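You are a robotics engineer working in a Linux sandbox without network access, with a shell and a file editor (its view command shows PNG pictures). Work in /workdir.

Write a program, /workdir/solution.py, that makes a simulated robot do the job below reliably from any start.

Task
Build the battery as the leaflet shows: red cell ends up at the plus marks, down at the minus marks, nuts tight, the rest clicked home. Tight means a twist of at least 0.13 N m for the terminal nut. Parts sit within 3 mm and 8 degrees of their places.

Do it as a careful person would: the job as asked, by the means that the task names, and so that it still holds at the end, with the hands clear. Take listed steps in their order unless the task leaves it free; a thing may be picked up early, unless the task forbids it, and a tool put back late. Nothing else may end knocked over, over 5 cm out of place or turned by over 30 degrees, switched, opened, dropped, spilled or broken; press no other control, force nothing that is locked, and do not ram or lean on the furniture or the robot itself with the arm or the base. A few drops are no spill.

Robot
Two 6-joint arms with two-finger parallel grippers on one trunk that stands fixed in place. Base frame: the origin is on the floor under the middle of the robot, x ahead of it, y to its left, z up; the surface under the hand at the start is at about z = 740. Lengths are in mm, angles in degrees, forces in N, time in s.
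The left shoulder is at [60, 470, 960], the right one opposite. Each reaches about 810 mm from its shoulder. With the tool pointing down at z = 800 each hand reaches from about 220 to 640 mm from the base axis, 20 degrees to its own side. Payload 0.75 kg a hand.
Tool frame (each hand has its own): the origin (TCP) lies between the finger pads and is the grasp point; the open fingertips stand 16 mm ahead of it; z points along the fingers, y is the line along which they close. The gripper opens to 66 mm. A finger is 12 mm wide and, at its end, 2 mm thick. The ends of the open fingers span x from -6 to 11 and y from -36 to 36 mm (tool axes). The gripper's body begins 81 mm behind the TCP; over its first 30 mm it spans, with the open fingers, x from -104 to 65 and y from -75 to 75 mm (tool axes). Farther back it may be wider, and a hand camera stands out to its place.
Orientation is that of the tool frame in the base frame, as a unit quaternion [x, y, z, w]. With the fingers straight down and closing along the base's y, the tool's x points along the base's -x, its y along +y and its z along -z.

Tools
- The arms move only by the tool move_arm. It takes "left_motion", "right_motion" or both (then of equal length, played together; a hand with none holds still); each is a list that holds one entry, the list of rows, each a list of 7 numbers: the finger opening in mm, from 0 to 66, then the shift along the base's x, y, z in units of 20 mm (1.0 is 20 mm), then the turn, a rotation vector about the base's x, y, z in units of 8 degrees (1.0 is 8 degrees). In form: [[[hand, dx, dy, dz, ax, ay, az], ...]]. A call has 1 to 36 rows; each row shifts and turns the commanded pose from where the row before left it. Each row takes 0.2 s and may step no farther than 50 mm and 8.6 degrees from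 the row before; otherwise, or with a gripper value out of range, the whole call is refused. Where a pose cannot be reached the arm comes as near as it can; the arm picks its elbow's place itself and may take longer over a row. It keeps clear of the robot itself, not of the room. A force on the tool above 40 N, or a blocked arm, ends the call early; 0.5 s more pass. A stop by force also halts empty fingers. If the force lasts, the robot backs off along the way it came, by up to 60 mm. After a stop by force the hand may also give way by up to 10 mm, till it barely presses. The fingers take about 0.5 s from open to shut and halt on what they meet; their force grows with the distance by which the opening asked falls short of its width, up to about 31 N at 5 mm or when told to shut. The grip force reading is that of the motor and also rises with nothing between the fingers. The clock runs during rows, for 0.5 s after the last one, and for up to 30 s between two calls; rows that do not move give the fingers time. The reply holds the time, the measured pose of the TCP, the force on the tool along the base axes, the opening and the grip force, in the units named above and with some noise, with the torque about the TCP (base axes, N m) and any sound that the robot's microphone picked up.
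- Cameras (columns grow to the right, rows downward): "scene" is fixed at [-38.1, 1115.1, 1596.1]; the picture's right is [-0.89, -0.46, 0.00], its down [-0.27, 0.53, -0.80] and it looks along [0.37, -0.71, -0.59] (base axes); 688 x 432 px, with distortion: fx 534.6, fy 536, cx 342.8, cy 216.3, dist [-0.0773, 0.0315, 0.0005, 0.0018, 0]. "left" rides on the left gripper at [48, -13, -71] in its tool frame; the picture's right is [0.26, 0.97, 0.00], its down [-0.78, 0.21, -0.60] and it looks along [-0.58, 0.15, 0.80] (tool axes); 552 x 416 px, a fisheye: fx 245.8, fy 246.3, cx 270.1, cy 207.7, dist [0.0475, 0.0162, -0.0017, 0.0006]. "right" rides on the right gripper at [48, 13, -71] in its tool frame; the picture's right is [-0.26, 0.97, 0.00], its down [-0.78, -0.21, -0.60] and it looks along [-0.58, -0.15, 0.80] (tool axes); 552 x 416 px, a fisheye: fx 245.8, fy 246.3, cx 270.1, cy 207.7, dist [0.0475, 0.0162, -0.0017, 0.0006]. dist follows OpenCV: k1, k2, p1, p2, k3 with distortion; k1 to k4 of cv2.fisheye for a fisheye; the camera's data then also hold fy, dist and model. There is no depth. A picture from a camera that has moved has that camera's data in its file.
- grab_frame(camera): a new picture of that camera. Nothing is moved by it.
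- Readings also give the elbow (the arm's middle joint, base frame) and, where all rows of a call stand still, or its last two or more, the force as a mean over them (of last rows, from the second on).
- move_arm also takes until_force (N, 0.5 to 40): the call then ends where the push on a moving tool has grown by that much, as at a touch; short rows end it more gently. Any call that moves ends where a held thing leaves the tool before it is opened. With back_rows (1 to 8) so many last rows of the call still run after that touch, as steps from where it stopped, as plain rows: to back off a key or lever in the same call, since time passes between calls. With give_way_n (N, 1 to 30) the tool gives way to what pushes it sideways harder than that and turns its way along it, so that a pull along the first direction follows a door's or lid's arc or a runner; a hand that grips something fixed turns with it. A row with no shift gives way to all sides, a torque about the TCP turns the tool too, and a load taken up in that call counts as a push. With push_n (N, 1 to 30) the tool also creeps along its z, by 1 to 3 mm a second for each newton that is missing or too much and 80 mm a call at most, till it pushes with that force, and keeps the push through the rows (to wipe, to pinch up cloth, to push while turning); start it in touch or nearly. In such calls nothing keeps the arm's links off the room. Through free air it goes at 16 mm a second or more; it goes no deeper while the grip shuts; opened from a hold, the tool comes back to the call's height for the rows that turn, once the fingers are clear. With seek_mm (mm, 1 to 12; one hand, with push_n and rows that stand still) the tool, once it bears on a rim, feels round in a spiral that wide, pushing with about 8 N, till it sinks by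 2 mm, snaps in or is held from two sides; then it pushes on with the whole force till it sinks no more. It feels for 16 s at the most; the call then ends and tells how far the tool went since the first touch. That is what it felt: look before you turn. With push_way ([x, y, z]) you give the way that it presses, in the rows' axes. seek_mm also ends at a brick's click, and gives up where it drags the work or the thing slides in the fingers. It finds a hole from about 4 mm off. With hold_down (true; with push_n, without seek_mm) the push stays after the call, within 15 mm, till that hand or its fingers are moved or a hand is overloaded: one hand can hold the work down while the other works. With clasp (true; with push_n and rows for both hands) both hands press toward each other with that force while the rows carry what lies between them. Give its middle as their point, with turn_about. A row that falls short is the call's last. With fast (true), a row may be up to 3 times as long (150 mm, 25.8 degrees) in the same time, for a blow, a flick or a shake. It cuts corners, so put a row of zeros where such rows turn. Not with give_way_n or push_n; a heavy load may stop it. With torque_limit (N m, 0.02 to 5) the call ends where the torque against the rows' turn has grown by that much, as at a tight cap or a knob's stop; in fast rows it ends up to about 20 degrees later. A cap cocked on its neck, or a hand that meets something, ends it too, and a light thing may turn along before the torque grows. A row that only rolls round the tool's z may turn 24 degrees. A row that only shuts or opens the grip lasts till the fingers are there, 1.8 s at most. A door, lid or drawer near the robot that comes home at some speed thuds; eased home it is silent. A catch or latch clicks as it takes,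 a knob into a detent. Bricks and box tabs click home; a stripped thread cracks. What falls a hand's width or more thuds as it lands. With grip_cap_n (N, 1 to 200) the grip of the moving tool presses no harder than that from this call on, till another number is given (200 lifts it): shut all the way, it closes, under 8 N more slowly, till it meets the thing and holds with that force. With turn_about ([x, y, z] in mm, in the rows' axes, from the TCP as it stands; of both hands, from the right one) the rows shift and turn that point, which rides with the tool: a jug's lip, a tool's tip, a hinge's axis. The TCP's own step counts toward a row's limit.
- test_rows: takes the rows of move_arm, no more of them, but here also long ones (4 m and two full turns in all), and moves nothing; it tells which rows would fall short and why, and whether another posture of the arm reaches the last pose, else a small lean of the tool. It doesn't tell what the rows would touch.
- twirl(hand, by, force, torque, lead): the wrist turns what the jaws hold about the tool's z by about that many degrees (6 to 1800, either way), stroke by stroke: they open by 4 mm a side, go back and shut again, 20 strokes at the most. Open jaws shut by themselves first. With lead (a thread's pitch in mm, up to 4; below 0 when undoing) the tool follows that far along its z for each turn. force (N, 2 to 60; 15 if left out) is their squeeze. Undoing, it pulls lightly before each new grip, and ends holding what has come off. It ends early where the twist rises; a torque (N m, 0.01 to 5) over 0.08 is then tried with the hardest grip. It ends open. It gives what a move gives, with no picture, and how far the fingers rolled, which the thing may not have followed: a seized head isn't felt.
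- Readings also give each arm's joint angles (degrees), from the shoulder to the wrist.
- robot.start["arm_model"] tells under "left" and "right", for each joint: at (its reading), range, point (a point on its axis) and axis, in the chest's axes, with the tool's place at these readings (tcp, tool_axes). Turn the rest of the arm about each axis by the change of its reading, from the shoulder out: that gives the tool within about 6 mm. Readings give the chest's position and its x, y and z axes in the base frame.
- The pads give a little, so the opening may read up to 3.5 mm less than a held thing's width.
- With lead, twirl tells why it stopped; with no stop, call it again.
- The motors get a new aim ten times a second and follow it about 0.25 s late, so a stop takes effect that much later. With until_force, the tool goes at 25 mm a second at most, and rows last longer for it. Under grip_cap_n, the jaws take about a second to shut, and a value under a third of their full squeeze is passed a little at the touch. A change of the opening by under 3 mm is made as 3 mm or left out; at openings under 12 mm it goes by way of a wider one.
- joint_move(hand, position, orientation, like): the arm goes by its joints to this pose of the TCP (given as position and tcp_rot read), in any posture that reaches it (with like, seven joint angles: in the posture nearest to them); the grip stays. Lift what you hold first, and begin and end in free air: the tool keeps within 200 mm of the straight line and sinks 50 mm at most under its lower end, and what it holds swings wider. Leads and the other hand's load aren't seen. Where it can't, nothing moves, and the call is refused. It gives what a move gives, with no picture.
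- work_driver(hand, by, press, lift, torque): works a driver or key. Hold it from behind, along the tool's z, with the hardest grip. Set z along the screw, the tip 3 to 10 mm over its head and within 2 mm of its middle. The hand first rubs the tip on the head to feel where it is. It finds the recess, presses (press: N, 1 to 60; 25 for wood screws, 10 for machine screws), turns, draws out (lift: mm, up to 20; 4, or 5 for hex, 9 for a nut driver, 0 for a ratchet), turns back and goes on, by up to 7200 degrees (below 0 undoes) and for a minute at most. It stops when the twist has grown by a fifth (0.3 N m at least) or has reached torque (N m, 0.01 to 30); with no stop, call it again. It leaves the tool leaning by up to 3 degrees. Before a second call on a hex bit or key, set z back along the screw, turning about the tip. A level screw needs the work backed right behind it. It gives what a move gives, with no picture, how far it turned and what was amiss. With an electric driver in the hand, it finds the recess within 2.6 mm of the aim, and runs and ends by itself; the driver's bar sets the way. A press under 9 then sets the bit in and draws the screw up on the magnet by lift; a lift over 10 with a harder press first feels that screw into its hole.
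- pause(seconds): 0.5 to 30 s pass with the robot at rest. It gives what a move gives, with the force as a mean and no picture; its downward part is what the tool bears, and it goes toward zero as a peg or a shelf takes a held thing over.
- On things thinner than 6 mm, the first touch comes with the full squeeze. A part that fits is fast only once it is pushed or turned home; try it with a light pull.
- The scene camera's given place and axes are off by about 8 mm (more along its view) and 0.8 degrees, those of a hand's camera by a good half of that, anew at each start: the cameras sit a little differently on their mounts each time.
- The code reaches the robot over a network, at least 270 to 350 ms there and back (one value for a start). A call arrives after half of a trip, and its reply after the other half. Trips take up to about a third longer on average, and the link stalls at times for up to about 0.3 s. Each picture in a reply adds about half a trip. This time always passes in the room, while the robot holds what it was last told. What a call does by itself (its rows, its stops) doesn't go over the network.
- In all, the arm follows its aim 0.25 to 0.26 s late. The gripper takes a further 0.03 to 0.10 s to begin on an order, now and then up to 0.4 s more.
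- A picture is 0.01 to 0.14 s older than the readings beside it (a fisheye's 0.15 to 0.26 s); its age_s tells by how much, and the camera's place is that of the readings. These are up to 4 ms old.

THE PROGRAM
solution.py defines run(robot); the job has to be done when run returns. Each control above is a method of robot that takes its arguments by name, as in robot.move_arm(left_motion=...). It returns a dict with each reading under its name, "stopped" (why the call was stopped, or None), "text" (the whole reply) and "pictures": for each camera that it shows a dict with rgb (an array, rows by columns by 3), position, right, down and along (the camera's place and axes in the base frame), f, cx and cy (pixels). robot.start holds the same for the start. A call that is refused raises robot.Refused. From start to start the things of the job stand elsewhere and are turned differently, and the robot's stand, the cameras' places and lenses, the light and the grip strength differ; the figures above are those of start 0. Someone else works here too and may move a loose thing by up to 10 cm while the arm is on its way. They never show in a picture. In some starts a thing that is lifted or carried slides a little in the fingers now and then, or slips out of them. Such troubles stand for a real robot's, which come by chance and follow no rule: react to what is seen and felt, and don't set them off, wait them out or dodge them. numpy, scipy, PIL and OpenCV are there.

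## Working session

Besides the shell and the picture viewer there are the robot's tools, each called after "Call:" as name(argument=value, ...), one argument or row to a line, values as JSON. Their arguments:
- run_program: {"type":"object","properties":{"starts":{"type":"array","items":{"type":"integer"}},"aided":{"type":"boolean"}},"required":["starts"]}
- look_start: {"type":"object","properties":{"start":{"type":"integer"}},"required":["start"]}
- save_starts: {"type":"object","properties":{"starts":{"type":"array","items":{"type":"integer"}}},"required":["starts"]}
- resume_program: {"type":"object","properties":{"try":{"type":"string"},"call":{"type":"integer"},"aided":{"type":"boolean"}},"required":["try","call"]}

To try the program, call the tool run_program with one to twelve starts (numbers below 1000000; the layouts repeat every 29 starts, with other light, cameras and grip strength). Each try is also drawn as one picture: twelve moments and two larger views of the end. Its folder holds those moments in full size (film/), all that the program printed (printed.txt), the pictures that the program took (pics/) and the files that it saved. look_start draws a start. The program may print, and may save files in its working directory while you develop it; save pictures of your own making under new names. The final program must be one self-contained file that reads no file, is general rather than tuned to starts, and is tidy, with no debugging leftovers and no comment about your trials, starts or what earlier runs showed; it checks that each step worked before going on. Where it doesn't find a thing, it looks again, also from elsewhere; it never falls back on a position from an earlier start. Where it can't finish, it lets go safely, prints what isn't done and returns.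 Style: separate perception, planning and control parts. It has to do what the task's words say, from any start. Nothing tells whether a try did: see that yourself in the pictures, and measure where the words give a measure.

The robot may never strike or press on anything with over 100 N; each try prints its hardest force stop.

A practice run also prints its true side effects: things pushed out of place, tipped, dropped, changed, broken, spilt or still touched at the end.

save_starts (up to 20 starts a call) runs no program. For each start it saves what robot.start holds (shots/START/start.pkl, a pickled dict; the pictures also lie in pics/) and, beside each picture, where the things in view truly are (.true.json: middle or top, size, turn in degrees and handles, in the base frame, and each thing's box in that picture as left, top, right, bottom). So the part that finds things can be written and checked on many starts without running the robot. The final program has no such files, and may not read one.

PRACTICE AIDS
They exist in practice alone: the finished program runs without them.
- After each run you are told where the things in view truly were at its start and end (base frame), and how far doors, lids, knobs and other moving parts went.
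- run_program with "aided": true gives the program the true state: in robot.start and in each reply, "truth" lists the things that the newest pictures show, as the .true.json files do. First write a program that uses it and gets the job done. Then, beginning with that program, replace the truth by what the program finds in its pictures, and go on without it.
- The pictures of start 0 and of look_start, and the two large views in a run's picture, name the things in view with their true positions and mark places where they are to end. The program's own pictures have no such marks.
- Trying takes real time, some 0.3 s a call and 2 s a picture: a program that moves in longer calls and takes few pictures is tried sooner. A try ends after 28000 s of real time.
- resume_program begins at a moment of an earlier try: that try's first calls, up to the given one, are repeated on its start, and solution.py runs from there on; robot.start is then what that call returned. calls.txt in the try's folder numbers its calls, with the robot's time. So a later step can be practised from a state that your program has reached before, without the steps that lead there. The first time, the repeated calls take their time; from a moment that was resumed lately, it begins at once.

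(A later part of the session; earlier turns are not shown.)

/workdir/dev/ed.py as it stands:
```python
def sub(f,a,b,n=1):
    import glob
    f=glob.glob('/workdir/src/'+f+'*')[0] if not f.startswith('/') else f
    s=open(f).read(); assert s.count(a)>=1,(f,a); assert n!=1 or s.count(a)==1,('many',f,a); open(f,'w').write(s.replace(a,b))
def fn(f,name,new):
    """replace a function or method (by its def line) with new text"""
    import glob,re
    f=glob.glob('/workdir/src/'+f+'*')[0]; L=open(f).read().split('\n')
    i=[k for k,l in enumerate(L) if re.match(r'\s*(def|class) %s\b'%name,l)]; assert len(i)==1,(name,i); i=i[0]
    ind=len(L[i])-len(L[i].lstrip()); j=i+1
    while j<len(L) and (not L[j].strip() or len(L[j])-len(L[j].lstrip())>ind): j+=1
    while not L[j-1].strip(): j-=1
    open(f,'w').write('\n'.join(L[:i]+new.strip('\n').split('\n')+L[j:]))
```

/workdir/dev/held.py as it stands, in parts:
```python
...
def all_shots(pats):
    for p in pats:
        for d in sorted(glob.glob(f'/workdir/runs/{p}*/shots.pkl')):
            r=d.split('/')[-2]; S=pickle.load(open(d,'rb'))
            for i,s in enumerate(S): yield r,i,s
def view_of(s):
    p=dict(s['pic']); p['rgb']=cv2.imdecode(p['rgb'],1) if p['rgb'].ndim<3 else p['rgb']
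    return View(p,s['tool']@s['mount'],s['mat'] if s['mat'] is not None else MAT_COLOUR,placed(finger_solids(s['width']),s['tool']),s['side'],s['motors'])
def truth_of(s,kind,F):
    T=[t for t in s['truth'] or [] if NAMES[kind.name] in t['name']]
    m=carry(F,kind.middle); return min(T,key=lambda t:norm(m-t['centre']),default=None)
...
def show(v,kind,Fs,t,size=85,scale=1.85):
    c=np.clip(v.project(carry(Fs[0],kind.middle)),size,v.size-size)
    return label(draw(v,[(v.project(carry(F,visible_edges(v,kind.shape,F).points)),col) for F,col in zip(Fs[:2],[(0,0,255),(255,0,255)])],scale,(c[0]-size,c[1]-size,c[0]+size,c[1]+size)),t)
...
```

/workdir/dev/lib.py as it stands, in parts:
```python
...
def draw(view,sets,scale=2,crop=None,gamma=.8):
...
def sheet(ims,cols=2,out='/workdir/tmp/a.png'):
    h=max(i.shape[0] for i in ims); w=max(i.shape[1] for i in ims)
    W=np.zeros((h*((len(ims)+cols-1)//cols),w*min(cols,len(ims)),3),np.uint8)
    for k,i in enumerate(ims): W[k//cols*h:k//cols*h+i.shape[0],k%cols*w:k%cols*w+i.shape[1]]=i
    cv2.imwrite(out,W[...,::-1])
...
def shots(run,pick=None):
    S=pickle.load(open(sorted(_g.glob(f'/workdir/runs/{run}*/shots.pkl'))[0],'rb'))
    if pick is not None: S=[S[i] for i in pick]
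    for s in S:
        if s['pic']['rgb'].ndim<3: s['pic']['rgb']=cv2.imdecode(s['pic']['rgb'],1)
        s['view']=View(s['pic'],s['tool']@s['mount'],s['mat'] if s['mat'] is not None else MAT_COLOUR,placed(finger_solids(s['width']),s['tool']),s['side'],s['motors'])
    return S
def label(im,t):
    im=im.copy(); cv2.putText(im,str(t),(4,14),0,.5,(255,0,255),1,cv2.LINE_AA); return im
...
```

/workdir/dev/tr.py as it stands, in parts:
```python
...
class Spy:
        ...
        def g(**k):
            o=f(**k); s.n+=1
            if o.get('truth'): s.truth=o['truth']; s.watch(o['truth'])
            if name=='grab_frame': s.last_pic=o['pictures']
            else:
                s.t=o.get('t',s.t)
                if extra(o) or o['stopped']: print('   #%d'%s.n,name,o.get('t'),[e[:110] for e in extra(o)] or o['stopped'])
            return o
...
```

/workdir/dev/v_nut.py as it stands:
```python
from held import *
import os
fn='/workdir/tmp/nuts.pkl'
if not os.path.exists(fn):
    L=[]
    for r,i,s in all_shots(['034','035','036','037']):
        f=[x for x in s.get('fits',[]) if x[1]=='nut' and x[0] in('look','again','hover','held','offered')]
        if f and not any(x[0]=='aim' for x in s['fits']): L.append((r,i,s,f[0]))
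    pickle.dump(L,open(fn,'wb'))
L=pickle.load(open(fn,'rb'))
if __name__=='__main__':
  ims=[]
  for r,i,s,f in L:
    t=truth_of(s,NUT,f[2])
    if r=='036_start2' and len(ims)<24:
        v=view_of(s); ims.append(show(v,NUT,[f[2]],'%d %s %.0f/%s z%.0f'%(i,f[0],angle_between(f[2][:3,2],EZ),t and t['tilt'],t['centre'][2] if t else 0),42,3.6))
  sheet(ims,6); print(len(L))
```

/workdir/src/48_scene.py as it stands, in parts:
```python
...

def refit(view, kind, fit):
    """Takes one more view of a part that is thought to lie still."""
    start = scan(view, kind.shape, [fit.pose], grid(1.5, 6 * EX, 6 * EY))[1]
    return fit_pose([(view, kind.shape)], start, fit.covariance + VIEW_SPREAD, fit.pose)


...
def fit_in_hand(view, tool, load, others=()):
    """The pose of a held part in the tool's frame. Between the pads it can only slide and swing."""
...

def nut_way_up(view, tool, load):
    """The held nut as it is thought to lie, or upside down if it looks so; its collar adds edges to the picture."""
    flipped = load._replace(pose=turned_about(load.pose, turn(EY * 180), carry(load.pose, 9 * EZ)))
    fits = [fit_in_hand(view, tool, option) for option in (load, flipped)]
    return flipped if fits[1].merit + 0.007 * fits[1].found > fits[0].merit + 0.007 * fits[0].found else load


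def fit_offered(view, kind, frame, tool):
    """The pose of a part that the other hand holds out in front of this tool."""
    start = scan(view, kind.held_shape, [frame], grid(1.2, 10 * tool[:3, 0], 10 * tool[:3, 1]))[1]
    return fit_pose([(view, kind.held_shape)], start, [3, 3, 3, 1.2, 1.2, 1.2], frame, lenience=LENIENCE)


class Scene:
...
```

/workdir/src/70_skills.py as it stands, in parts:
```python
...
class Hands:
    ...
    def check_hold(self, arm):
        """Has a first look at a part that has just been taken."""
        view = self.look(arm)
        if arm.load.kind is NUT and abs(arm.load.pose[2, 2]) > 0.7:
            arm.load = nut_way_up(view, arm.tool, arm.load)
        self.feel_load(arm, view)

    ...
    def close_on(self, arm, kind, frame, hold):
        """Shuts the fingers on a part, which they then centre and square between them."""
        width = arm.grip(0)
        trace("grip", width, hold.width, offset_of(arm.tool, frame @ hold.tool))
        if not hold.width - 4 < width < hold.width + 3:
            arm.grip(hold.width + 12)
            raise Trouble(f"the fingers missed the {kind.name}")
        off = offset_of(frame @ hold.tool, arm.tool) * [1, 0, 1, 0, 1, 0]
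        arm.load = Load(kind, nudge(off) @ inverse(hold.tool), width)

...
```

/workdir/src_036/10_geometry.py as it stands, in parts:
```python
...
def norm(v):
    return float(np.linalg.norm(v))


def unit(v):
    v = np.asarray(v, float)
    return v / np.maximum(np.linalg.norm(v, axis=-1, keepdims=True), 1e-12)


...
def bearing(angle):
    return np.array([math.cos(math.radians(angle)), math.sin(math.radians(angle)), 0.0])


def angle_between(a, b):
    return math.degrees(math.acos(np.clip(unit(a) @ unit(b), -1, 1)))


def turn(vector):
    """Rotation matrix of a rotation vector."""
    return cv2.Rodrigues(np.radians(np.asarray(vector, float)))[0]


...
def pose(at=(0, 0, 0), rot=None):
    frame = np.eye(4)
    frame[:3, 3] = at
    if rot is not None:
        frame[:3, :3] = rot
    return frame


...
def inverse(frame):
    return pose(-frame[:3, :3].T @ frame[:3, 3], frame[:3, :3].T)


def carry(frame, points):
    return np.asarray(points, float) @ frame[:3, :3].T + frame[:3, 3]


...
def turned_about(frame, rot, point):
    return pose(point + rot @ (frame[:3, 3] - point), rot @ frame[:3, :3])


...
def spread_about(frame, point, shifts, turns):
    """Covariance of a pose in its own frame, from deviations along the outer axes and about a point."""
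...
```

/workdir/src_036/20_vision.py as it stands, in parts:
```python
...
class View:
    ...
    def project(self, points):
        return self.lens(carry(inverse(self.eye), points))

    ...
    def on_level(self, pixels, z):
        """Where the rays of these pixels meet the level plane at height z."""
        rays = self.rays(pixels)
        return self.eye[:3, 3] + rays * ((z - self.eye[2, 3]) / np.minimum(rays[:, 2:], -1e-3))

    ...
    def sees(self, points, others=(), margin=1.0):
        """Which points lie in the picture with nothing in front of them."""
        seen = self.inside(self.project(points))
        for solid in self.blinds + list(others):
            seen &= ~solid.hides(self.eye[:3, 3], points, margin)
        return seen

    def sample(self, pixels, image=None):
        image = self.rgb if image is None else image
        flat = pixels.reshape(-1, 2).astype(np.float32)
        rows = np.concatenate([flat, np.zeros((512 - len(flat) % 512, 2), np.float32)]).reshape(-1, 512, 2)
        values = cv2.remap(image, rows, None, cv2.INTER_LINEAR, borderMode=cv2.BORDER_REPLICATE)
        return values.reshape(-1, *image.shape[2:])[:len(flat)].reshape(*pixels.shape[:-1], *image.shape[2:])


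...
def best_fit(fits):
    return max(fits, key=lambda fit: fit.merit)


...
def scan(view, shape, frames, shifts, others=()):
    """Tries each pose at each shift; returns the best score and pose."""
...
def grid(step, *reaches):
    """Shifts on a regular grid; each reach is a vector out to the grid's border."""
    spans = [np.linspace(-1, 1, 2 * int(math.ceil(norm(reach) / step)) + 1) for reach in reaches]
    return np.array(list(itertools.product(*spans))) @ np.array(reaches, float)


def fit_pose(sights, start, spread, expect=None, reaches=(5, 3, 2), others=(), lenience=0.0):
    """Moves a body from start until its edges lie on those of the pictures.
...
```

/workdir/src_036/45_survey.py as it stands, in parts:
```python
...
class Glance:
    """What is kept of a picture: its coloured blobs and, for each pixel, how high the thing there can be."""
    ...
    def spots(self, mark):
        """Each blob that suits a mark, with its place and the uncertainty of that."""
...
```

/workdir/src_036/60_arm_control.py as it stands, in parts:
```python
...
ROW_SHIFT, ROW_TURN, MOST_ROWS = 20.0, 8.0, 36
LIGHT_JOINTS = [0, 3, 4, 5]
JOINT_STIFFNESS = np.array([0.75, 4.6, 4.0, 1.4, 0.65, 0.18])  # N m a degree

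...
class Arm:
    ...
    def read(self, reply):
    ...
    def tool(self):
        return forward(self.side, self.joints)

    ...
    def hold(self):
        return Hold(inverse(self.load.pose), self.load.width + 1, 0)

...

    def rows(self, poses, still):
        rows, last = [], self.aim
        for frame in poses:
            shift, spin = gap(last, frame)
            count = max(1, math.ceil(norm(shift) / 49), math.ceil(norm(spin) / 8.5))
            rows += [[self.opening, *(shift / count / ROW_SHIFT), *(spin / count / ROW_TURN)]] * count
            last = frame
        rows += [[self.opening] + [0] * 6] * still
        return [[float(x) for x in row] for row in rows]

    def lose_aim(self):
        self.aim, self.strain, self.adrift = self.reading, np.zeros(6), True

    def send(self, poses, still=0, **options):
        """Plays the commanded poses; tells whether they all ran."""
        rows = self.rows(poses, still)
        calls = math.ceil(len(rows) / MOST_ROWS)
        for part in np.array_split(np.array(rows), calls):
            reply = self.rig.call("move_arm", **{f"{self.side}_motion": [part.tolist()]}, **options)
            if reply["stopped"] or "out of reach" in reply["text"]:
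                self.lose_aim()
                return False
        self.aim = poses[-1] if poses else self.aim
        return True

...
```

```bash
cd /workdir/dev; python3 - <<'E'
from ed import *
fn('60_arm','rows','''
    def rows(self, poses, still):
        """Rows through these poses. The robot rounds each shift to 0.1 mm, so they are rounded beforehand."""
        rows, last = [], self.aim
        for frame in poses:
            shift, spin = gap(last, frame)
            count = max(1, math.ceil(norm(shift) / 49), math.ceil(norm(spin) / 8.5))
            steps = np.diff(np.round(np.linspace(last[:3, 3], frame[:3, 3], count + 1), 1), axis=0)
            rows += [[self.opening, *(step / ROW_SHIFT), *(spin / count / ROW_TURN)] for step in steps]
            last = frame
        return np.array(rows + [[self.opening] + [0] * 6] * still, float)
''')
sub('60_arm','np.array_split(np.array(rows), calls)','np.array_split(rows, calls)')
sub('60_arm','LIGHT_JOINTS = [0, 3, 4, 5]\n','')
E
cat t_nut.py held.py | head -70; python3 - <<'E'
from tr import *
ims=[]
for run,idx in (('039_start21',(182,186,190,194,180)),('039_start12',(206,210,204)),('039_start19',())):
    for i,s in zip(idx,shots(run,idx)):
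        v=s['view']; F=s['fits'][-1][2]; c=v.project(carry(F,NUT.middle))
        ims.append(label(draw(v,[],4,(c[0]-40,c[1]-40,c[0]+40,c[1]+40)),'%s %d'%(run[-2:],i)))
sheet(ims,4)
E
```

```text
from v_nut import *
rng=np.random.default_rng(0); ims=[]; R=collections.defaultdict(list)
for r,i,s,f in L:
    t=truth_of(s,NUT,f[2])
    if not t or norm(carry(f[2],NUT.middle)-t['centre'])>25: continue
    v=view_of(s); tool=s['tool']
    if f[0] in('look','again'):
        blob=v.on_level([v.project(carry(f[2],NUT.middle))],TABLE+12)[0]
        ms=[]
        for rest in list(NUT.rests):
            keep=NUT.rests; NUT.rests=[rest]; g=find_part(v,NUT,blob+np.r_[rng.uniform(-3,3,2),0]); NUT.rests=keep; ms.append(g)
        k=[0,180,90].index(int(round(t['tilt']/90)*90)); good=ms[k]; other=best_fit(m for j,m in enumerate(ms) if j!=k)
        R['table %d z%d'%(t['tilt'],t['centre'][2])].append(good.merit-other.merit)
        if good.merit-other.merit<.03: ims.append(show(v,NUT,[good.pose,other.pose],'%s %d %.2f %.2f t%.0f'%(r[9:],i,good.merit,other.merit,angle_between(other.pose[:3,2],EZ)),42,3.6))
    elif f[0]=='held':
        P=inverse(tool)@f[2]
        if abs(angle_between(f[2][:3,2],EZ)-t['tilt'])>120: P=turned_about(P,turn(EY*180),carry(P,9*EZ))
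        a=fit_in_hand(v,tool,Load(NUT,P,0)); b=fit_in_hand(v,tool,Load(NUT,turned_about(P,turn(EY*180),carry(P,9*EZ)),0))
        R['held %d'%(round(angle_between(a.pose[:3,2],-EZ)/45)*45)].append(a.merit-b.merit); R['held sup'].append(a.support)
        if a.merit-b.merit<.03 or a.support<.7: ims.append(show(v,NUT,[tool@a.pose,tool@b.pose],'%s %d %.2f %.2f'%(r[9:],i,a.merit,b.merit),42,3.6))
for k,x in sorted(R.items()): print(k,len(x),np.sort(x)[:8],'med %.2f'%np.median(x))
if ims: sheet(ims[:18],6)
"""replay in-hand fits with true and disturbed priors"""
from tr import *
import sys,glob
def all_shots(pats):
    for p in pats:
        for d in sorted(glob.glob(f'/workdir/runs/{p}*/shots.pkl')):
            r=d.split('/')[-2]; S=pickle.load(open(d,'rb'))
            for i,s in enumerate(S): yield r,i,s
def view_of(s):
    p=dict(s['pic']); p['rgb']=cv2.imdecode(p['rgb'],1) if p['rgb'].ndim<3 else p['rgb']
    return View(p,s['tool']@s['mount'],s['mat'] if s['mat'] is not None else MAT_COLOUR,placed(finger_solids(s['width']),s['tool']),s['side'],s['motors'])
def truth_of(s,kind,F):
    T=[t for t in s['truth'] or [] if NAMES[kind.name] in t['name']]
    m=carry(F,kind.middle); return min(T,key=lambda t:norm(m-t['centre']),default=None)
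def differ(kind,A,B):
    d=norm(carry(A,kind.corners[[0,-1]].mean(0))-carry(B,kind.corners[[0,-1]].mean(0)))
    ends=np.array([[0,0,kind.corners[:,2].min()],[0,0,kind.corners[:,2].max()]]) if kind.is_round else kind.corners
    return np.linalg.norm(carry(A,ends)-carry(B,ends),axis=1).max()
def show(v,kind,Fs,t,size=85,scale=1.85):
    c=np.clip(v.project(carry(Fs[0],kind.middle)),size,v.size-size)
    return label(draw(v,[(v.project(carry(F,visible_edges(v,kind.shape,F).points)),col) for F,col in zip(Fs[:2],[(0,0,255),(255,0,255)])],scale,(c[0]-size,c[1]-size,c[0]+size,c[1]+size)),t)
if __name__=='__main__':
    ims=[]
    rng=np.random.default_rng(0); R=collections.defaultdict(list); only=sys.argv[2].split(',') if len(sys.argv)>2 else None
    for r,i,s in all_shots(sys.argv[1].split(',')):
        f=[f for f in s.get('fits',[]) if f[0]=='held']
        if (r=='034_start25' and 130<i<151) or (r=='034_start17' and 116<i<120) or (r=='034_start26' and 154<i<163): continue
        if not f or (only and f[0][1] not in only): continue
        kind=KINDS[f[0][1]]; v=view_of(s); tool=s['tool']; load=Load(kind,s['load'][1],0)
        fit=fit_in_hand(v,tool,load); F=tool@fit.pose; t=truth_of(s,kind,F)
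        te=abs(angle_between(F[:3,2],EZ)-t['tilt']) if t else 0
        key=kind.name+('-' if kind is CELL and load.pose[2,2]>0 else '')
        res=[]
        for k in range(2):
            d=rng.uniform(-1,1,3)*[6,6,15]
            p=shifted(turned_about(fit.pose,turn(EY*d[2]*(0.3 if kind.is_long else 1)),TIP),[d[0],0,d[1]])
            g=fit_in_hand(v,tool,Load(kind,p,0)); res.append((differ(kind,g.pose,fit.pose),g.support))
            if res[-1][0]>2.5 and g.support>.65 and len(ims)<16: ims.append(show(v,kind,[F,tool@g.pose,tool@p],'%s %d %.2f %.2f d%.1f'%(r[9:],i,fit.merit,g.merit,res[-1][0])))
        R[key].append((fit.support,te,res,r[:3]+':'+r[9:]+'/%d'%i,differ(kind,fit.pose,load.pose)))
    for k,L in sorted(R.items()):
        sup=np.array([x[0] for x in L]); res=np.array([y for x in L for y in x[2]])
        print('%-8s n=%3d sup min %.2f p10 %.2f med %.2f | tilt err>3: %s | disturbed: ok %.2f, wrong-with-sup>.7 %.2f, med %.1f'%(k,len(L),sup.min(),np.percentile(sup,10),np.median(sup),
            sum(x[1]>3 for x in L),(res[:,0]<1.5).mean(),((res[:,0]>=2.5)&(res[:,1]>.7)).mean(),np.median(res[:,0])))
        print('    weak',' '.join('%s=%.2f'%(x[3],x[0]) for x in sorted(L)[:5] if x[0]<.7),'| tilt',' '.join('%s=%.0f'%(x[3],x[1]) for x in L if x[1]>3)[:300])
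    if ims: sheet(ims,4)
```

View /workdir/tmp/a.png

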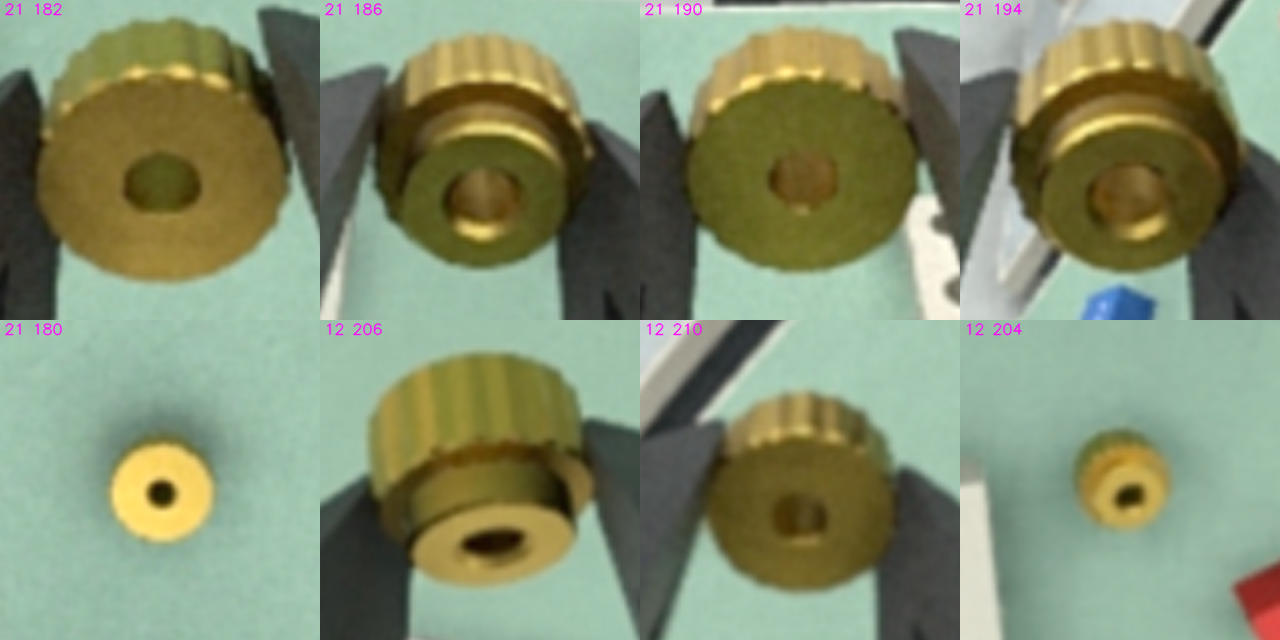

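```bash
cd /workdir/dev; cat > t_nut2.py <<'E'
from held import *
R=collections.defaultdict(list); ims=[]
def spread(v,F):
    pts=np.array([bearing(a)*r+14*EZ for a in range(0,360,15) for r in (4.6,5.6,6.6,7.6)])
    P=carry(F,pts); ok=v.sees(P); px=v.project(P[ok])
    val=np.log(v.sample(px,v.rgb.astype(np.float32)).reshape(len(px),-1)[:,:2].sum(1)+10)
    return np.percentile(val,92)-np.percentile(val,8),ok.mean()
for r,i,s in all_shots(['034','036','039']):
    f=[f for f in s.get('fits',[]) if f[0]=='held' and f[1]=='nut']
    if not f: continue
    f=f[0]; t=truth_of(s,NUT,f[2]); tool=s['tool']; P=inverse(tool)@f[2]
    if not t or norm(carry(f[2],NUT.middle)-t['centre'])>25 or abs(P[2,2])<0.5: continue
    flip=lambda P:turned_about(P,turn(EY*180),carry(P,9*EZ))
    if abs(t['tilt']-90)<25: truth='?'
    else:
        if abs(angle_between(f[2][:3,2],EZ)-t['tilt'])>100: P=flip(P)
        truth='top' if P[2,2]<0 else 'collar'
    if P[2,2]>0: P=flip(P)
    if tool[2,3]<850 and truth=='top' and i%5: continue
    v=view_of(s); a=fit_in_hand(v,tool,Load(NUT,P,0)); sp,ok=spread(v,tool@a.pose)
    R[truth].append((round(sp,2),r[:3]+r[9:]+'/%d'%i,round(a.support,2),round(angle_between(P[:3,2],-EZ))))
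for k,x in R.items():
    x.sort(); print(k,len(x),x[:4],'...',x[-6:]); print([y[0] for y in x] if k!='top' else np.percentile([y[0] for y in x],[10,50,90]))
E
sed -n 60,143p ../src/20_vision.py; python3 t_nut2.py
```

```text
    mat = green & (np.abs(a - a_edges[i] - 0.01) < 0.06) & (np.abs(b - b_edges[j] - 0.01) < 0.06)
    return np.median(pixels[mat], 0) if mat.mean() > 0.08 else None


class View:
    """A colour-balanced picture, its lens, the camera's pose and the bodies that block its sight."""

    def __init__(self, picture, eye, mat, blinds=(), side=None, motors=None):
        self.eye, self.blinds, self.layers = eye, list(blinds), {}
        self.side, self.motors = side, motors
        self.rgb = cv2.GaussianBlur(picture["rgb"].astype(np.float32) * (MAT_COLOUR / mat), (0, 0), 0.6)
        self.focal = np.array([picture["f"], picture.get("fy", picture["f"])])
        self.centre = np.array([picture["cx"], picture["cy"]])
        self.dist = np.asarray(picture["dist"], float)
        self.fisheye = picture["model"] == "fisheye"
        self.size = np.array(self.rgb.shape[1::-1])

    def hsv(self):
        return hsv_of(self.rgb)

    def without_picture(self):
        bare = copy.copy(self)
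        bare.rgb, bare.hsv, bare.layers = None, None, None
        return bare

    def layer(self, kind):
        """A blurred map that is high on the inner side of edges of this kind."""
        if kind not in self.layers:
            raw = self.rgb / 100 if kind == "any" else shade(self.rgb, kind) * (1 if kind in COLOURS else 0.6)
            self.layers[kind] = cv2.GaussianBlur(raw.astype(np.float32), (0, 0), 1.2)
        return self.layers[kind]

    def lens(self, p):
        """Pixels of points given in the camera's frame."""
        k = self.dist
        if self.fisheye:
            radial = np.maximum(np.hypot(p[..., 0], p[..., 1]), 1e-9)
            angle = np.arctan2(radial, p[..., 2])
            a2 = np.minimum(angle * angle, 3.0)
            xy = p[..., :2] * (angle * (1 + a2 * (k[0] + a2 * (k[1] + a2 * (k[2] + a2 * k[3])))) / radial)[..., None]
        else:
            x, y = p[..., 0] / p[..., 2], p[..., 1] / p[..., 2]
            r2 = x * x + y * y
            swell = 1 + r2 * (k[0] + r2 * (k[1] + r2 * k[4]))
            xy = np.stack([x * swell + 2 * k[2] * x * y + k[3] * (r2 + 2 * x * x),
                           y * swell + k[2] * (r2 + 2 * y * y) + 2 * k[3] * x * y], -1)
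        return xy * self.focal + self.centre

    def project(self, points):
        return self.lens(carry(inverse(self.eye), points))

    def rays(self, pixels):
        """Unit directions, in the outer frame, of n x 2 pixels."""
        flat = ((np.asarray(pixels, float) - self.centre) / self.focal).reshape(-1, 1, 2)
        undo = cv2.fisheye.undistortPoints if self.fisheye else cv2.undistortPoints
        xy = undo(flat, np.eye(3), self.dist).reshape(-1, 2)
        return unit(np.column_stack([xy, np.ones(len(xy))])) @ self.eye[:3, :3].T

    def on_level(self, pixels, z):
        """Where the rays of these pixels meet the level plane at height z."""
        rays = self.rays(pixels)
        return self.eye[:3, 3] + rays * ((z - self.eye[2, 3]) / np.minimum(rays[:, 2:], -1e-3))

    def inside(self, pixels, border=4):
        within = ((pixels > border) & (pixels < self.size - 1 - border)).all(-1)
        if self.fisheye:
            within &= np.linalg.norm(pixels - self.size / 2, axis=-1) < 0.505 * self.size[0] - border
        return within

    def sees(self, points, others=(), margin=1.0):
        """Which points lie in the picture with nothing in front of them."""
        seen = self.inside(self.project(points))
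        for solid in self.blinds + list(others):
            seen &= ~solid.hides(self.eye[:3, 3], points, margin)
        return seen

    def sample(self, pixels, image=None):
        image = self.rgb if image is None else image
        flat = pixels.reshape(-1, 2).astype(np.float32)
        rows = np.concatenate([flat, np.zeros((512 - len(flat) % 512, 2), np.float32)]).reshape(-1, 512, 2)
        values = cv2.remap(image, rows, None, cv2.INTER_LINEAR, borderMode=cv2.BORDER_REPLICATE)
        return values.reshape(-1, *image.shape[2:])[:len(flat)].reshape(*pixels.shape[:-1], *image.shape[2:])

collar 22 [(np.float32(0.23), '0362/194', 0.71, 42), (np.float32(0.25), '0362/193', 0.77, 42), (np.float32(0.43), '0362/205', 0.5, 42), (np.float32(0.46), '0362/201', 0.45, 42)] ... [(np.float32(1.01), '03426/147', 0.79, 2), (np.float32(1.07), '0362/195', 0.52, 41), (np.float32(1.19), '0362/206', 0.42, 42), (np.float32(1.21), '03921/222', 0.83, 1), (np.float32(1.22), '0362/207', 0.51, 43), (np.float32(1.77), '03912/206', 0.61, 28)]
[np.float32(0.23), np.float32(0.25), np.float32(0.43), np.float32(0.46), np.float32(0.46), np.float32(0.47), np.float32(0.47), np.float32(0.48), np.float32(0.49), np.float32(0.65), np.float32(0.68), np.float32(0.72), np.float32(0.89), np.float32(0.91), np.float32(0.92), np.float32(0.95), np.float32(1.01), np.float32(1.07), np.float32(1.19), np.float32(1.21), np.float32(1.22), np.float32(1.77)]
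? 21 [(np.float32(0.15), '03920/174', 0.89, 45), (np.float32(0.15), '03920/175', 0.92, 44), (np.float32(0.2), '03921/190', 0.92, 0), (np.float32(0.21), '03921/191', 0.89, 0)] ... [(np.float32(0.94), '03426/148', 0.79, 2), (np.float32(1.05), '03921/223', 0.81, 1), (np.float32(1.16), '03921/248', 0.85, 1), (np.float32(1.19), '03912/207', 0.75, 28), (np.float32(1.21), '03921/186', 0.8, 0), (np.float32(1.53), '0362/188', 0.85, 0)]
[np.float32(0.15), np.float32(0.15), np.float32(0.2), np.float32(0.21), np.float32(0.24), np.float32(0.24), np.float32(0.26), np.float32(0.28), np.float32(0.29), np.float32(0.29), np.float32(0.31), np.float32(0.86), np.float32(0.89), np.float32(0.89), np.float32(0.92), np.float32(0.94), np.float32(1.05), np.float32(1.16), np.float32(1.19), np.float32(1.21), np.float32(1.53)]
top 388 [(np.float32(0.09), '03912/180', 0.9, 30), (np.float32(0.09), '03920/190', 0.95, 44), (np.float32(0.09), '03920/235', 0.86, 45), (np.float32(0.13), '03914/192', 0.89, 31)] ... [(np.float32(0.52), '03426/161', 0.86, 26), (np.float32(0.53), '03426/157', 0.93, 26), (np.float32(0.53), '03426/158', 0.96, 26), (np.float32(0.54), '03426/156', 0.82, 26), (np.float32(0.54), '03426/159', 0.86, 26), (np.float32(0.55), '03426/155', 0.9, 21)]
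[0.24 0.3  0.37]
```

```bash
cd /workdir/dev; python3 - <<'E'
s=open('t_nut2.py').read()
a=s.index('def spread'); b=s.index('for r,i,s in')
s=s[:a]+'''def spread(v,F):
    spokes=np.array([[bearing(a)*r+14*EZ for r in np.arange(4.2,8.1,.5)] for a in range(0,360,15)])
    shades=np.log(v.sample(v.project(carry(F,spokes))).sum(-1)+20)
    return float(np.percentile(np.ptp(shades,axis=1),65)),unit(v.eye[:3,3]-carry(F,14*EZ))@F[:3,2]
'''+s[b:]
s=s.replace("round(angle_between(P[:3,2],-EZ))","round(float(ok),2)").replace("x[:4],'...',x[-6:]","x[:7],'...',x[-7:]")
open('t_nut2.py','w').write(s)
E
python3 t_nut2.py
```

```text
collar 22 [(0.21, '0362/193', 0.77, 0.21), (0.22, '0362/195', 0.52, 0.22), (0.23, '0362/202', 0.56, 0.16), (0.24, '0362/194', 0.71, 0.21), (0.24, '0362/198', 0.55, 0.16), (0.24, '0362/204', 0.55, 0.15), (0.25, '0362/199', 0.61, 0.19)] ... [(0.83, '03426/147', 0.79, 0.86), (0.86, '0362/189', 0.69, 0.84), (0.86, '0362/190', 0.62, 0.84), (0.99, '0362/191', 0.69, 0.84), (1.0, '0362/192', 0.68, 0.84), (1.09, '03921/222', 0.83, 0.87), (1.1, '03912/206', 0.61, 0.57)]
[0.21, 0.22, 0.23, 0.24, 0.24, 0.24, 0.25, 0.25, 0.25, 0.26, 0.27, 0.29, 0.32, 0.57, 0.74, 0.83, 0.86, 0.86, 0.99, 1.0, 1.09, 1.1]
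? 21 [(0.06, '03920/174', 0.89, 0.93), (0.07, '03920/175', 0.92, 0.93), (0.11, '03921/190', 0.92, 0.84), (0.13, '03921/245', 0.83, 0.85), (0.14, '03426/151', 0.91, 0.86), (0.14, '0362/185', 0.79, 0.87), (0.14, '03912/210', 0.88, 0.86)] ... [(0.82, '03921/187', 0.72, 0.85), (0.92, '03426/148', 0.79, 0.87), (0.95, '03921/248', 0.85, 0.86), (0.99, '03921/223', 0.81, 0.87), (0.99, '03921/249', 0.83, 0.86), (1.01, '0362/188', 0.85, 0.84), (1.04, '03921/186', 0.8, 0.85)]
[0.06, 0.07, 0.11, 0.13, 0.14, 0.14, 0.14, 0.14, 0.14, 0.15, 0.17, 0.37, 0.57, 0.64, 0.82, 0.92, 0.95, 0.99, 0.99, 1.01, 1.04]
top 388 [(0.05, '03912/180', 0.9, 0.49), (0.06, '03918/175', 0.94, 0.84), (0.06, '03920/190', 0.95, 0.93), (0.06, '03920/220', 0.84, 0.93), (0.06, '03920/235', 0.86, 0.93), (0.07, '0360/195', 0.94, 0.85), (0.07, '0360/210', 0.95, 0.83)] ... [(0.18, '0367/189', 0.97, 0.85), (0.18, '0367/197', 0.95, 0.85), (0.18, '03915/163', 0.92, 0.88), (0.19, '03912/186', 0.92, 0.87), (0.19, '03913/213', 0.98, 0.82), (0.2, '0367/155', 0.97, 0.88), (0.2, '0367/201', 0.95, 0.86)]
[0.08 0.11 0.15]
```

```bash
cd /workdir/dev; python3 - <<'E'
from ed import *
fn('48_scene','nut_way_up','''
def nut_way_up(view, tool, load):
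    """The held nut the way up that it looks, if one of its ends shows: its top is plain, its foot has a collar."""
    flipped = load._replace(pose=turned_about(load.pose, turn(EY * 180), carry(load.pose, 9 * EZ)))
    sight = unit(carry(inverse(tool), view.eye[:3, 3]) - TIP)
    foot_shows, top_shows = sorted((load, flipped), key=lambda option: option.pose[:3, 2] @ sight)
    if top_shows.pose[:3, 2] @ sight < 0.5:
        return load
    spokes = [[bearing(way) * radius + 14 * EZ for radius in np.arange(4.2, 8.1, 0.5)] for way in range(0, 360, 15)]
    pixels = view.project(carry(tool @ fit_in_hand(view, tool, top_shows).pose, spokes))
    unevenness = np.percentile(np.ptp(np.log(view.sample(pixels).sum(-1) + 20), axis=1), 65)
    return top_shows if unevenness < 0.3 else foot_shows
''')
sub('70_skills','if arm.load.kind is NUT and abs(arm.load.pose[2, 2]) > 0.7:','if arm.load.kind is NUT:')
sub('70_skills','if not hold.width - 4 < width < hold.width + 3:','if not hold.width - 4 < width < 1.05 * hold.width + 2.5:')
E
sed -n 262,394p ../src/20_vision.py; cat ../src/45_survey.py; python3 - <<'E'
from tr import *
idx=(140,141,142,143)
ims=[]
for i,s in zip(idx,shots('039_start23',idx)):
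    v=s['view']; c=v.project(np.array([505,243,784.]))
    ims.append(label(draw(v,[],2,(c[0]-80,c[1]-80,c[0]+80,c[1]+80)),'%d'%(i)))
sheet(ims,4)
E
```

```text
            ends[:, axis], across[axis] = limits[axis, end], 2 * end - 1
        if shown == 2:
            across[second[0]] = 0
        edges += line_edges(*ends, across, kind if shown == 1 else crease, spacing)
    return edges


def contrast(inner, outer, kinds):
    """How well (0 to 1) the colours on the two sides of each edge suit its kind."""
    suits = np.ones(inner.shape[:-1], np.float32)
    for kind in np.unique(kinds[kinds != "any"]):
        rows, name = kinds == kind, kind.rstrip("?")
        suits[rows] = np.clip(shade(inner[rows], name) - shade(outer[rows], name), 0 if name == kind else 0.5, 1)
    return suits


def search_edges(view, pixels, normals, kinds, reach, lenience):
    """Along each normal, the offset in pixels of the best suited edge, and how sure it is (0 to 1)."""
    offsets = np.arange(-2 * reach - 4, 2 * reach + 4.5) / 2
    line = pixels[:, None] + offsets[None, :, None] * normals[:, None]
    sideways = (normals[:, ::-1] * [1, -1])[:, None]
    profile = sum(view.sample(line + step * sideways) for step in (-1.2, 0, 1.2)) / 3
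    slope = np.linalg.norm(profile[:, 5:-3] - profile[:, 3:-5], axis=-1)
    offsets = offsets[4:-4]
    sure = np.maximum(contrast(profile[:, :-8], profile[:, 8:], kinds), lenience) * slope / (slope + 8)
    peak = np.zeros_like(sure, bool)
    peak[:, 1:-1] = (slope[:, 1:-1] >= slope[:, :-2]) & (slope[:, 1:-1] > slope[:, 2:])
    merit = sure * peak * np.sqrt(slope) * np.exp(-0.5 * (offsets / (0.8 * reach + 0.5))**2)
    best = np.clip(merit.argmax(1), 1, len(offsets) - 2)
    rows = np.arange(len(best))
    before, at, after = (slope[rows, best + k] for k in (-1, 0, 1))
    fine = np.clip(0.5 * (before - after) / np.minimum(before - 2 * at + after, -1e-6), -0.5, 0.5)
    return offsets[best] + 0.5 * fine, (sure * peak)[rows, best]


class Fit:
    """A fitted pose, its covariance in its own frame, and how sure each of the expected edges is there."""

    def __init__(self, frame, covariance, sure=(0.0,)):
        self.pose, self.covariance, self.found = frame, covariance, int(np.count_nonzero(sure))
        self.expected, self.support = len(sure), self.found / len(sure)
        self.merit = 0.5 * (self.support + float(np.mean(sure))) + 0.0015 * min(self.found, 80)

    def good(self, support=0.55, found=12):
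        return self.support >= support and self.found >= found


def best_fit(fits):
    return max(fits, key=lambda fit: fit.merit)


def visible_edges(view, shape, frame, others=()):
    """The edges of a shape at this pose that the view should show, in the shape's own frame.

    Edges that run away from the eye are thinned out as much as they look shortened.
    """
    eye = carry(inverse(frame), view.eye[:3, 3])
    edges = shape(eye)
    lengths = np.linalg.norm(np.cross(edges.along, unit(edges.points - eye)), axis=1)
    edges = edges[np.diff(np.round(np.cumsum(lengths)), prepend=0) > 0]
    return edges[view.sees(carry(frame, edges.points), others)] if len(edges) else edges


def scan(view, shape, frames, shifts, others=()):
    """Tries each pose at each shift; returns the best score and pose."""
    best = (-1.0, frames[0])
    for frame in frames:
        edges = visible_edges(view, shape, frame, others)
        if len(edges) < 6:
            continue
        edges = edges[np.linspace(0, len(edges) - 1, min(len(edges), 90)).astype(int)].moved(frame)
        normals = edges.in_picture(view)[1]
        pixels = view.project(edges.points[None] + shifts[:, None])
        score = np.zeros(len(shifts))
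        for kind in np.unique(edges.kinds):
            rows, layer = edges.kinds == kind, view.layer(kind.rstrip("?"))
            step = (view.sample(pixels[:, rows] - 2.2 * normals[rows], layer)
                    - view.sample(pixels[:, rows] + 2.2 * normals[rows], layer))
            step = np.minimum(np.linalg.norm(step, axis=-1), 0.4) if kind == "any" else np.clip(step, -0.4, 0.8)
            score += step.sum(1) / (len(edges) + 20)
        if score.max() > best[0]:
            best = (float(score.max()), shifted(frame, shifts[score.argmax()]))
    return best


def grid(step, *reaches):
    """Shifts on a regular grid; each reach is a vector out to the grid's border."""
    spans = [np.linspace(-1, 1, 2 * int(math.ceil(norm(reach) / step)) + 1) for reach in reaches]
    return np.array(list(itertools.product(*spans))) @ np.array(reaches, float)


def fit_pose(sights, start, spread, expect=None, reaches=(5, 3, 2), others=(), lenience=0.0):
    """Moves a body from start until its edges lie on those of the pictures.

    sights lists (view, shape) pairs. spread holds the six deviations, or the covariance, of the
    pose that is expected (start, unless given), in the body's own frame. Blur makes light things
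    look a little larger or smaller; that swell is fitted along with the pose. With lenience, edges
    of the wrong colours count a little as well.
    """
    expect = start if expect is None else expect
    spread = np.asarray(spread, float)
    prior = np.eye(7) / SWELL**2
    prior[:6, :6] = np.linalg.inv(spread if spread.ndim == 2 else np.diag(spread**2))
    frame, swell = start, 0.0
    for reach in reaches:
        marks = []
        for view, shape in sights:
            edges = visible_edges(view, shape, frame, others)
            if len(edges):
                pixels, normals = edges.moved(frame).in_picture(view)
                offset, sure = search_edges(view, pixels, normals, edges.kinds, reach, lenience)
                marks.append((view, edges, pixels + offset[:, None] * normals, normals, sure * (sure > 0.2)))
        if not marks:
            return Fit(frame, np.linalg.inv(prior)[:6, :6])
        sure = np.concatenate([mark[4] for mark in marks])
        kinds = np.concatenate([mark[1].kinds for mark in marks])
        swells = np.where(np.isin(kinds, ("hole", "dark", "dark?")), -1.0, kinds != "any")

        def misses(trial):
            return swell * swells + np.concatenate([((view.project(carry(trial, edges.points)) - at) * normals).sum(1)
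                                                    for view, edges, at, normals, _ in marks])

        miss = misses(frame)
        slopes = np.column_stack([(misses(frame @ nudge(0.05 * axis)) - miss) / 0.05 for axis in np.eye(6)] + [swells])
        for scale in (0.6, 0.4, 0.3, 0.25):
            weights = sure / (1 + (miss / (scale * reach))**2)**2 / 0.7**2
            normal = slopes.T @ (weights[:, None] * slopes) + prior
            step = -np.linalg.solve(normal, slopes.T @ (weights * miss) + prior @ np.r_[offset_of(frame, expect), swell])
            frame, swell = frame @ nudge(step[:6]), swell + step[6]
            miss = misses(frame)
    return Fit(frame, np.linalg.inv(normal)[:6, :6], sure * (np.abs(miss) < 1.2))


# ======================================================================================
# PERCEPTION 5: what lies where on the table, and where there is room
# ======================================================================================

TABLE_X, TABLE_Y = (185.0, 800.0), (-640.0, 680.0)
TALLEST = 105
# Nothing of a colour stands higher than this above the table
COLOUR_HEIGHTS = {"teal": 76, "red": 76, "green": 46, "yellow": 38, "blue": 33, "orange": 26, "white": 16, "mat": 0}
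Blob = collections.namedtuple("Blob", "colour pixel size on_mat whole")


class Glance:
    """What is kept of a picture: its coloured blobs and, for each pixel, how high the thing there can be."""

    def __init__(self, view, known=()):
        masks = {colour: (likeness(view.hsv, colour) > 0.5).astype(np.uint8) for colour in [*COLOUR_HEIGHTS, "slate"]}
        heights = np.full(view.rgb.shape[:2], TALLEST, np.uint8)
        for colour, height in COLOUR_HEIGHTS.items():
            heights[masks[colour] > 0] = height
        self.heights = cv2.dilate(cv2.medianBlur(heights, 5), np.ones((3, 3), np.uint8))
        hidden = cv2.morphologyEx((view.hsv[2] < 0.24).astype(np.uint8), cv2.MORPH_OPEN, np.ones((13, 13), np.uint8))
        self.blobs = [blob for colour, mask in masks.items() if colour not in ("white", "mat")
                      for blob in self.find_blobs(colour, mask, masks["mat"], hidden)]
        if self.blobs and known:
            floor = view.on_level([blob.pixel for blob in self.blobs], TABLE)
            behind = np.any([solid.hides(view.eye[:3, 3], floor, 4) for solid in known], 0)
            self.blobs = list(itertools.compress(self.blobs, ~behind))
        self.view = view.without_picture()

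    @staticmethod
    def find_blobs(colour, mask, mat, hidden):
        if colour == "slate":
            mask = cv2.morphologyEx(mask, cv2.MORPH_OPEN, np.ones((2, 2), np.uint8))
        joined = cv2.morphologyEx(mask, cv2.MORPH_CLOSE, np.ones((5, 5) if colour == "slate" else (3, 3), np.uint8))
        count, labels, stats, middles = cv2.connectedComponentsWithStats(joined)
        for label in range(1, count):
            x, y, w, h, size = stats[label]
            if size >= 14:
                window = np.s_[max(y - 6, 0):y + h + 6, max(x - 6, 0):x + w + 6]
                blob = (labels[window] == label).astype(np.uint8)
                rim = cv2.dilate(blob, np.ones((11, 11), np.uint8)) > blob
                cut = min(x, y) < 2 or x + w > mask.shape[1] - 2 or y + h > mask.shape[0] - 2
                yield Blob(colour, middles[label], size, mat[window][rim].mean() > 0.1,
                           not cut and hidden[window][rim].mean() < 0.06)

    def shows_free(self, points):
        pixels = self.view.project(points)
        columns, rows = np.clip(np.round(pixels).astype(int), 0, self.view.size - 1).T
        return self.view.inside(pixels) & (points[:, 2] - TABLE > self.heights[rows, columns])

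    def spots(self, mark):
        """Each blob that suits a mark, with its place and the uncertainty of that."""
        for blob in self.blobs:
            if blob.colour == mark.colour:
                at = self.view.on_level([blob.pixel], TABLE + mark.height)[0]
                ray = at - self.view.eye[:3, 3]
                area = blob.size * (norm(ray) / self.view.focal[0])**2
                if (TABLE_X[0] < at[0] < TABLE_X[1] and TABLE_Y[0] < at[1] < TABLE_Y[1] and -ray[2] > 0.45 * norm(ray)
                        and mark.least * (1 if blob.whole else 0.4) < area < mark.most):
                    yield blob, at, (4 + 0.02 * norm(ray)**2 / -ray[2] + 0.1 * math.sqrt(area)) * (2 - blob.whole)


class Table:
    """All glances at the table so far."""

    def __init__(self):
        self.glances = []

    def free(self, points):
        """Which points some picture shows to be in free air."""
        free = points[:, 2] - TABLE > TALLEST
        for glance in reversed(self.glances):
            if free.all():
                break
            free[~free] = glance.shows_free(points[~free])
        return free

    def candidates(self, kind):
        """Places where such a part seems to lie, with how well the pictures agree on each, best first."""
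        found = []
        for rank, mark in enumerate(kind.marks):
            spots = sorted(((spread, index, blob, at) for index, glance in enumerate(self.glances)
                            for blob, at, spread in glance.spots(mark)), key=lambda spot: spot[0])
            while spots:
                near = [norm(at - spots[0][3]) < spots[0][0] + spread for spread, _, _, at in spots]
                group = list(itertools.compress(spots, near))
                spots = [spot for spot, taken in zip(spots, near) if not taken]
                at = np.average([spot[3] for spot in group], 0, [spot[0]**-2 for spot in group])
                seen = {spot[1] for spot in group}
                against = [index for index, glance in enumerate(self.glances)
                           if index not in seen and glance.shows_free(at[None] - mark.height * 0.4 * EZ)[0]]
                votes = min(len(seen), 3) + any(spot[2].on_mat for spot in group) - 1.5 * rank
                found.append((votes - min(len(against), 3), at))
        return sorted(found, key=lambda candidate: -candidate[0])

    def forget(self, kind, at, radius):
        for glance, mark in itertools.product(self.glances, kind.marks):
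            gone = [id(blob) for blob, place, spread in glance.spots(mark) if norm((place - at)[:2]) < radius + spread]
            glance.blobs = [blob for blob in glance.blobs if id(blob) not in gone]
```

View /workdir/tmp/a.png

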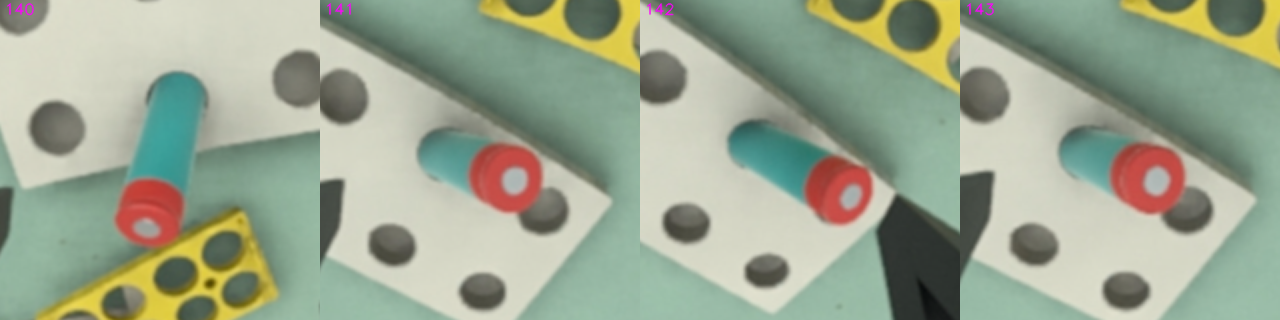

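```bash
cd /workdir/dev; python3 - <<'E'
from ed import *
sub('48_scene','''def refit(view''','''def find_leaning(view, kind, spot):
    """The best fit of a part that has fallen and lies on or against something."""
    if kind.is_round:
        rots = [turn(bearing(way) * tilt) for tilt in range(6, 180, 12)
                for way in np.arange(0, 360, 13 / math.sin(math.radians(tilt)))]
    else:
        tilts = [0 * EX] + [bearing(way) * 16 for way in range(0, 360, 60)]
        rots = [turn(tilt) @ turn(EZ * yaw) @ rest[:3, :3]
                for rest, _ in kind.rests for yaw in range(0, 360, 12) for tilt in tilts]
    reach, starts = 8 + 0.6 * min(kind.radius, 40), []
    shifts = grid(3, reach * EX, reach * EY)
    for rot in rots:
        height = TABLE + 10 - ((kind.corners - kind.middle) @ rot[2]).min()
        middle = view.on_level([view.project(spot)], height)[0]
        starts.append(scan(view, kind.shape, [pose(middle - rot @ kind.middle, rot)], shifts))
    fits = []
    for _, start in sorted(starts, key=lambda start: -start[0])[:8]:
        spread = spread_about(start, carry(start, kind.middle), (10, 10, 10), (10, 10, 10))
        fits.append(fit_pose([(view, kind.shape)], start, spread, reaches=(8, 5, 3, 2)))
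    return best_fit(fits)


def refit(view''')
E
cat > t_lean.py <<'E'
from held import *
ims=[]
S=pickle.load(open('/workdir/runs/039_start23/shots.pkl','rb'))
for i,s in enumerate(S):
    if i<138 or not s.get('fits') or s['fits'][0][1]!='cell' or len(ims)>=12: continue
    v=view_of(s); g=Glance(v); spot=carry(s['fits'][0][2],CELL.middle)
    near=sorted((at for m in CELL.marks for _,at,_ in g.spots(m)),key=lambda at:norm((at-spot)[:2]))[:1] or [spot]
    t=time.time(); f=find_leaning(v,CELL,near[0]); print(i,'%.2f'%s['fits'][0][3],'->','%.2f'%f.support,f.found,carry(f.pose,CELL.middle),'tilt %.0f'%angle_between(f.pose[:3,2],EZ),'%.1fs'%(time.time()-t))
    ims.append(show(v,CELL,[f.pose],str(i)))
sheet(ims,4)
E
python3 t_lean.py
```

```text
138 0.84 -> 0.67 33 [303.74 -33.42 817.5 ] tilt 177 0.8s
139 0.74 -> 0.60 30 [301.06  -6.36 787.59] tilt 18 1.0s
140 0.56 -> 0.98 63 [500.95 245.12 784.4 ] tilt 28 1.0s
141 0.36 -> 0.83 44 [502.37 244.17 783.29] tilt 25 1.0s
142 0.14 -> 0.89 54 [501.82 244.57 783.23] tilt 27 1.0s
143 0.35 -> 0.90 46 [502.97 242.3  784.13] tilt 24 1.0s
144 0.28 -> 0.37 18 [ 564.76 -373.19  779.6 ] tilt 103 1.0s
145 0.05 -> 1.00 42 [505.13 238.02 772.77] tilt 33 0.8s
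146 0.23 -> 0.39 23 [ 510.54 -349.01  773.08] tilt 46 1.3s
161 0.61 -> 0.92 54 [506.53 243.49 779.09] tilt 19 1.2s
162 0.40 -> 0.83 43 [502.28 245.11 784.74] tilt 27 1.1s
163 0.35 -> 0.91 49 [503.44 242.97 783.97] tilt 23 1.3s
```

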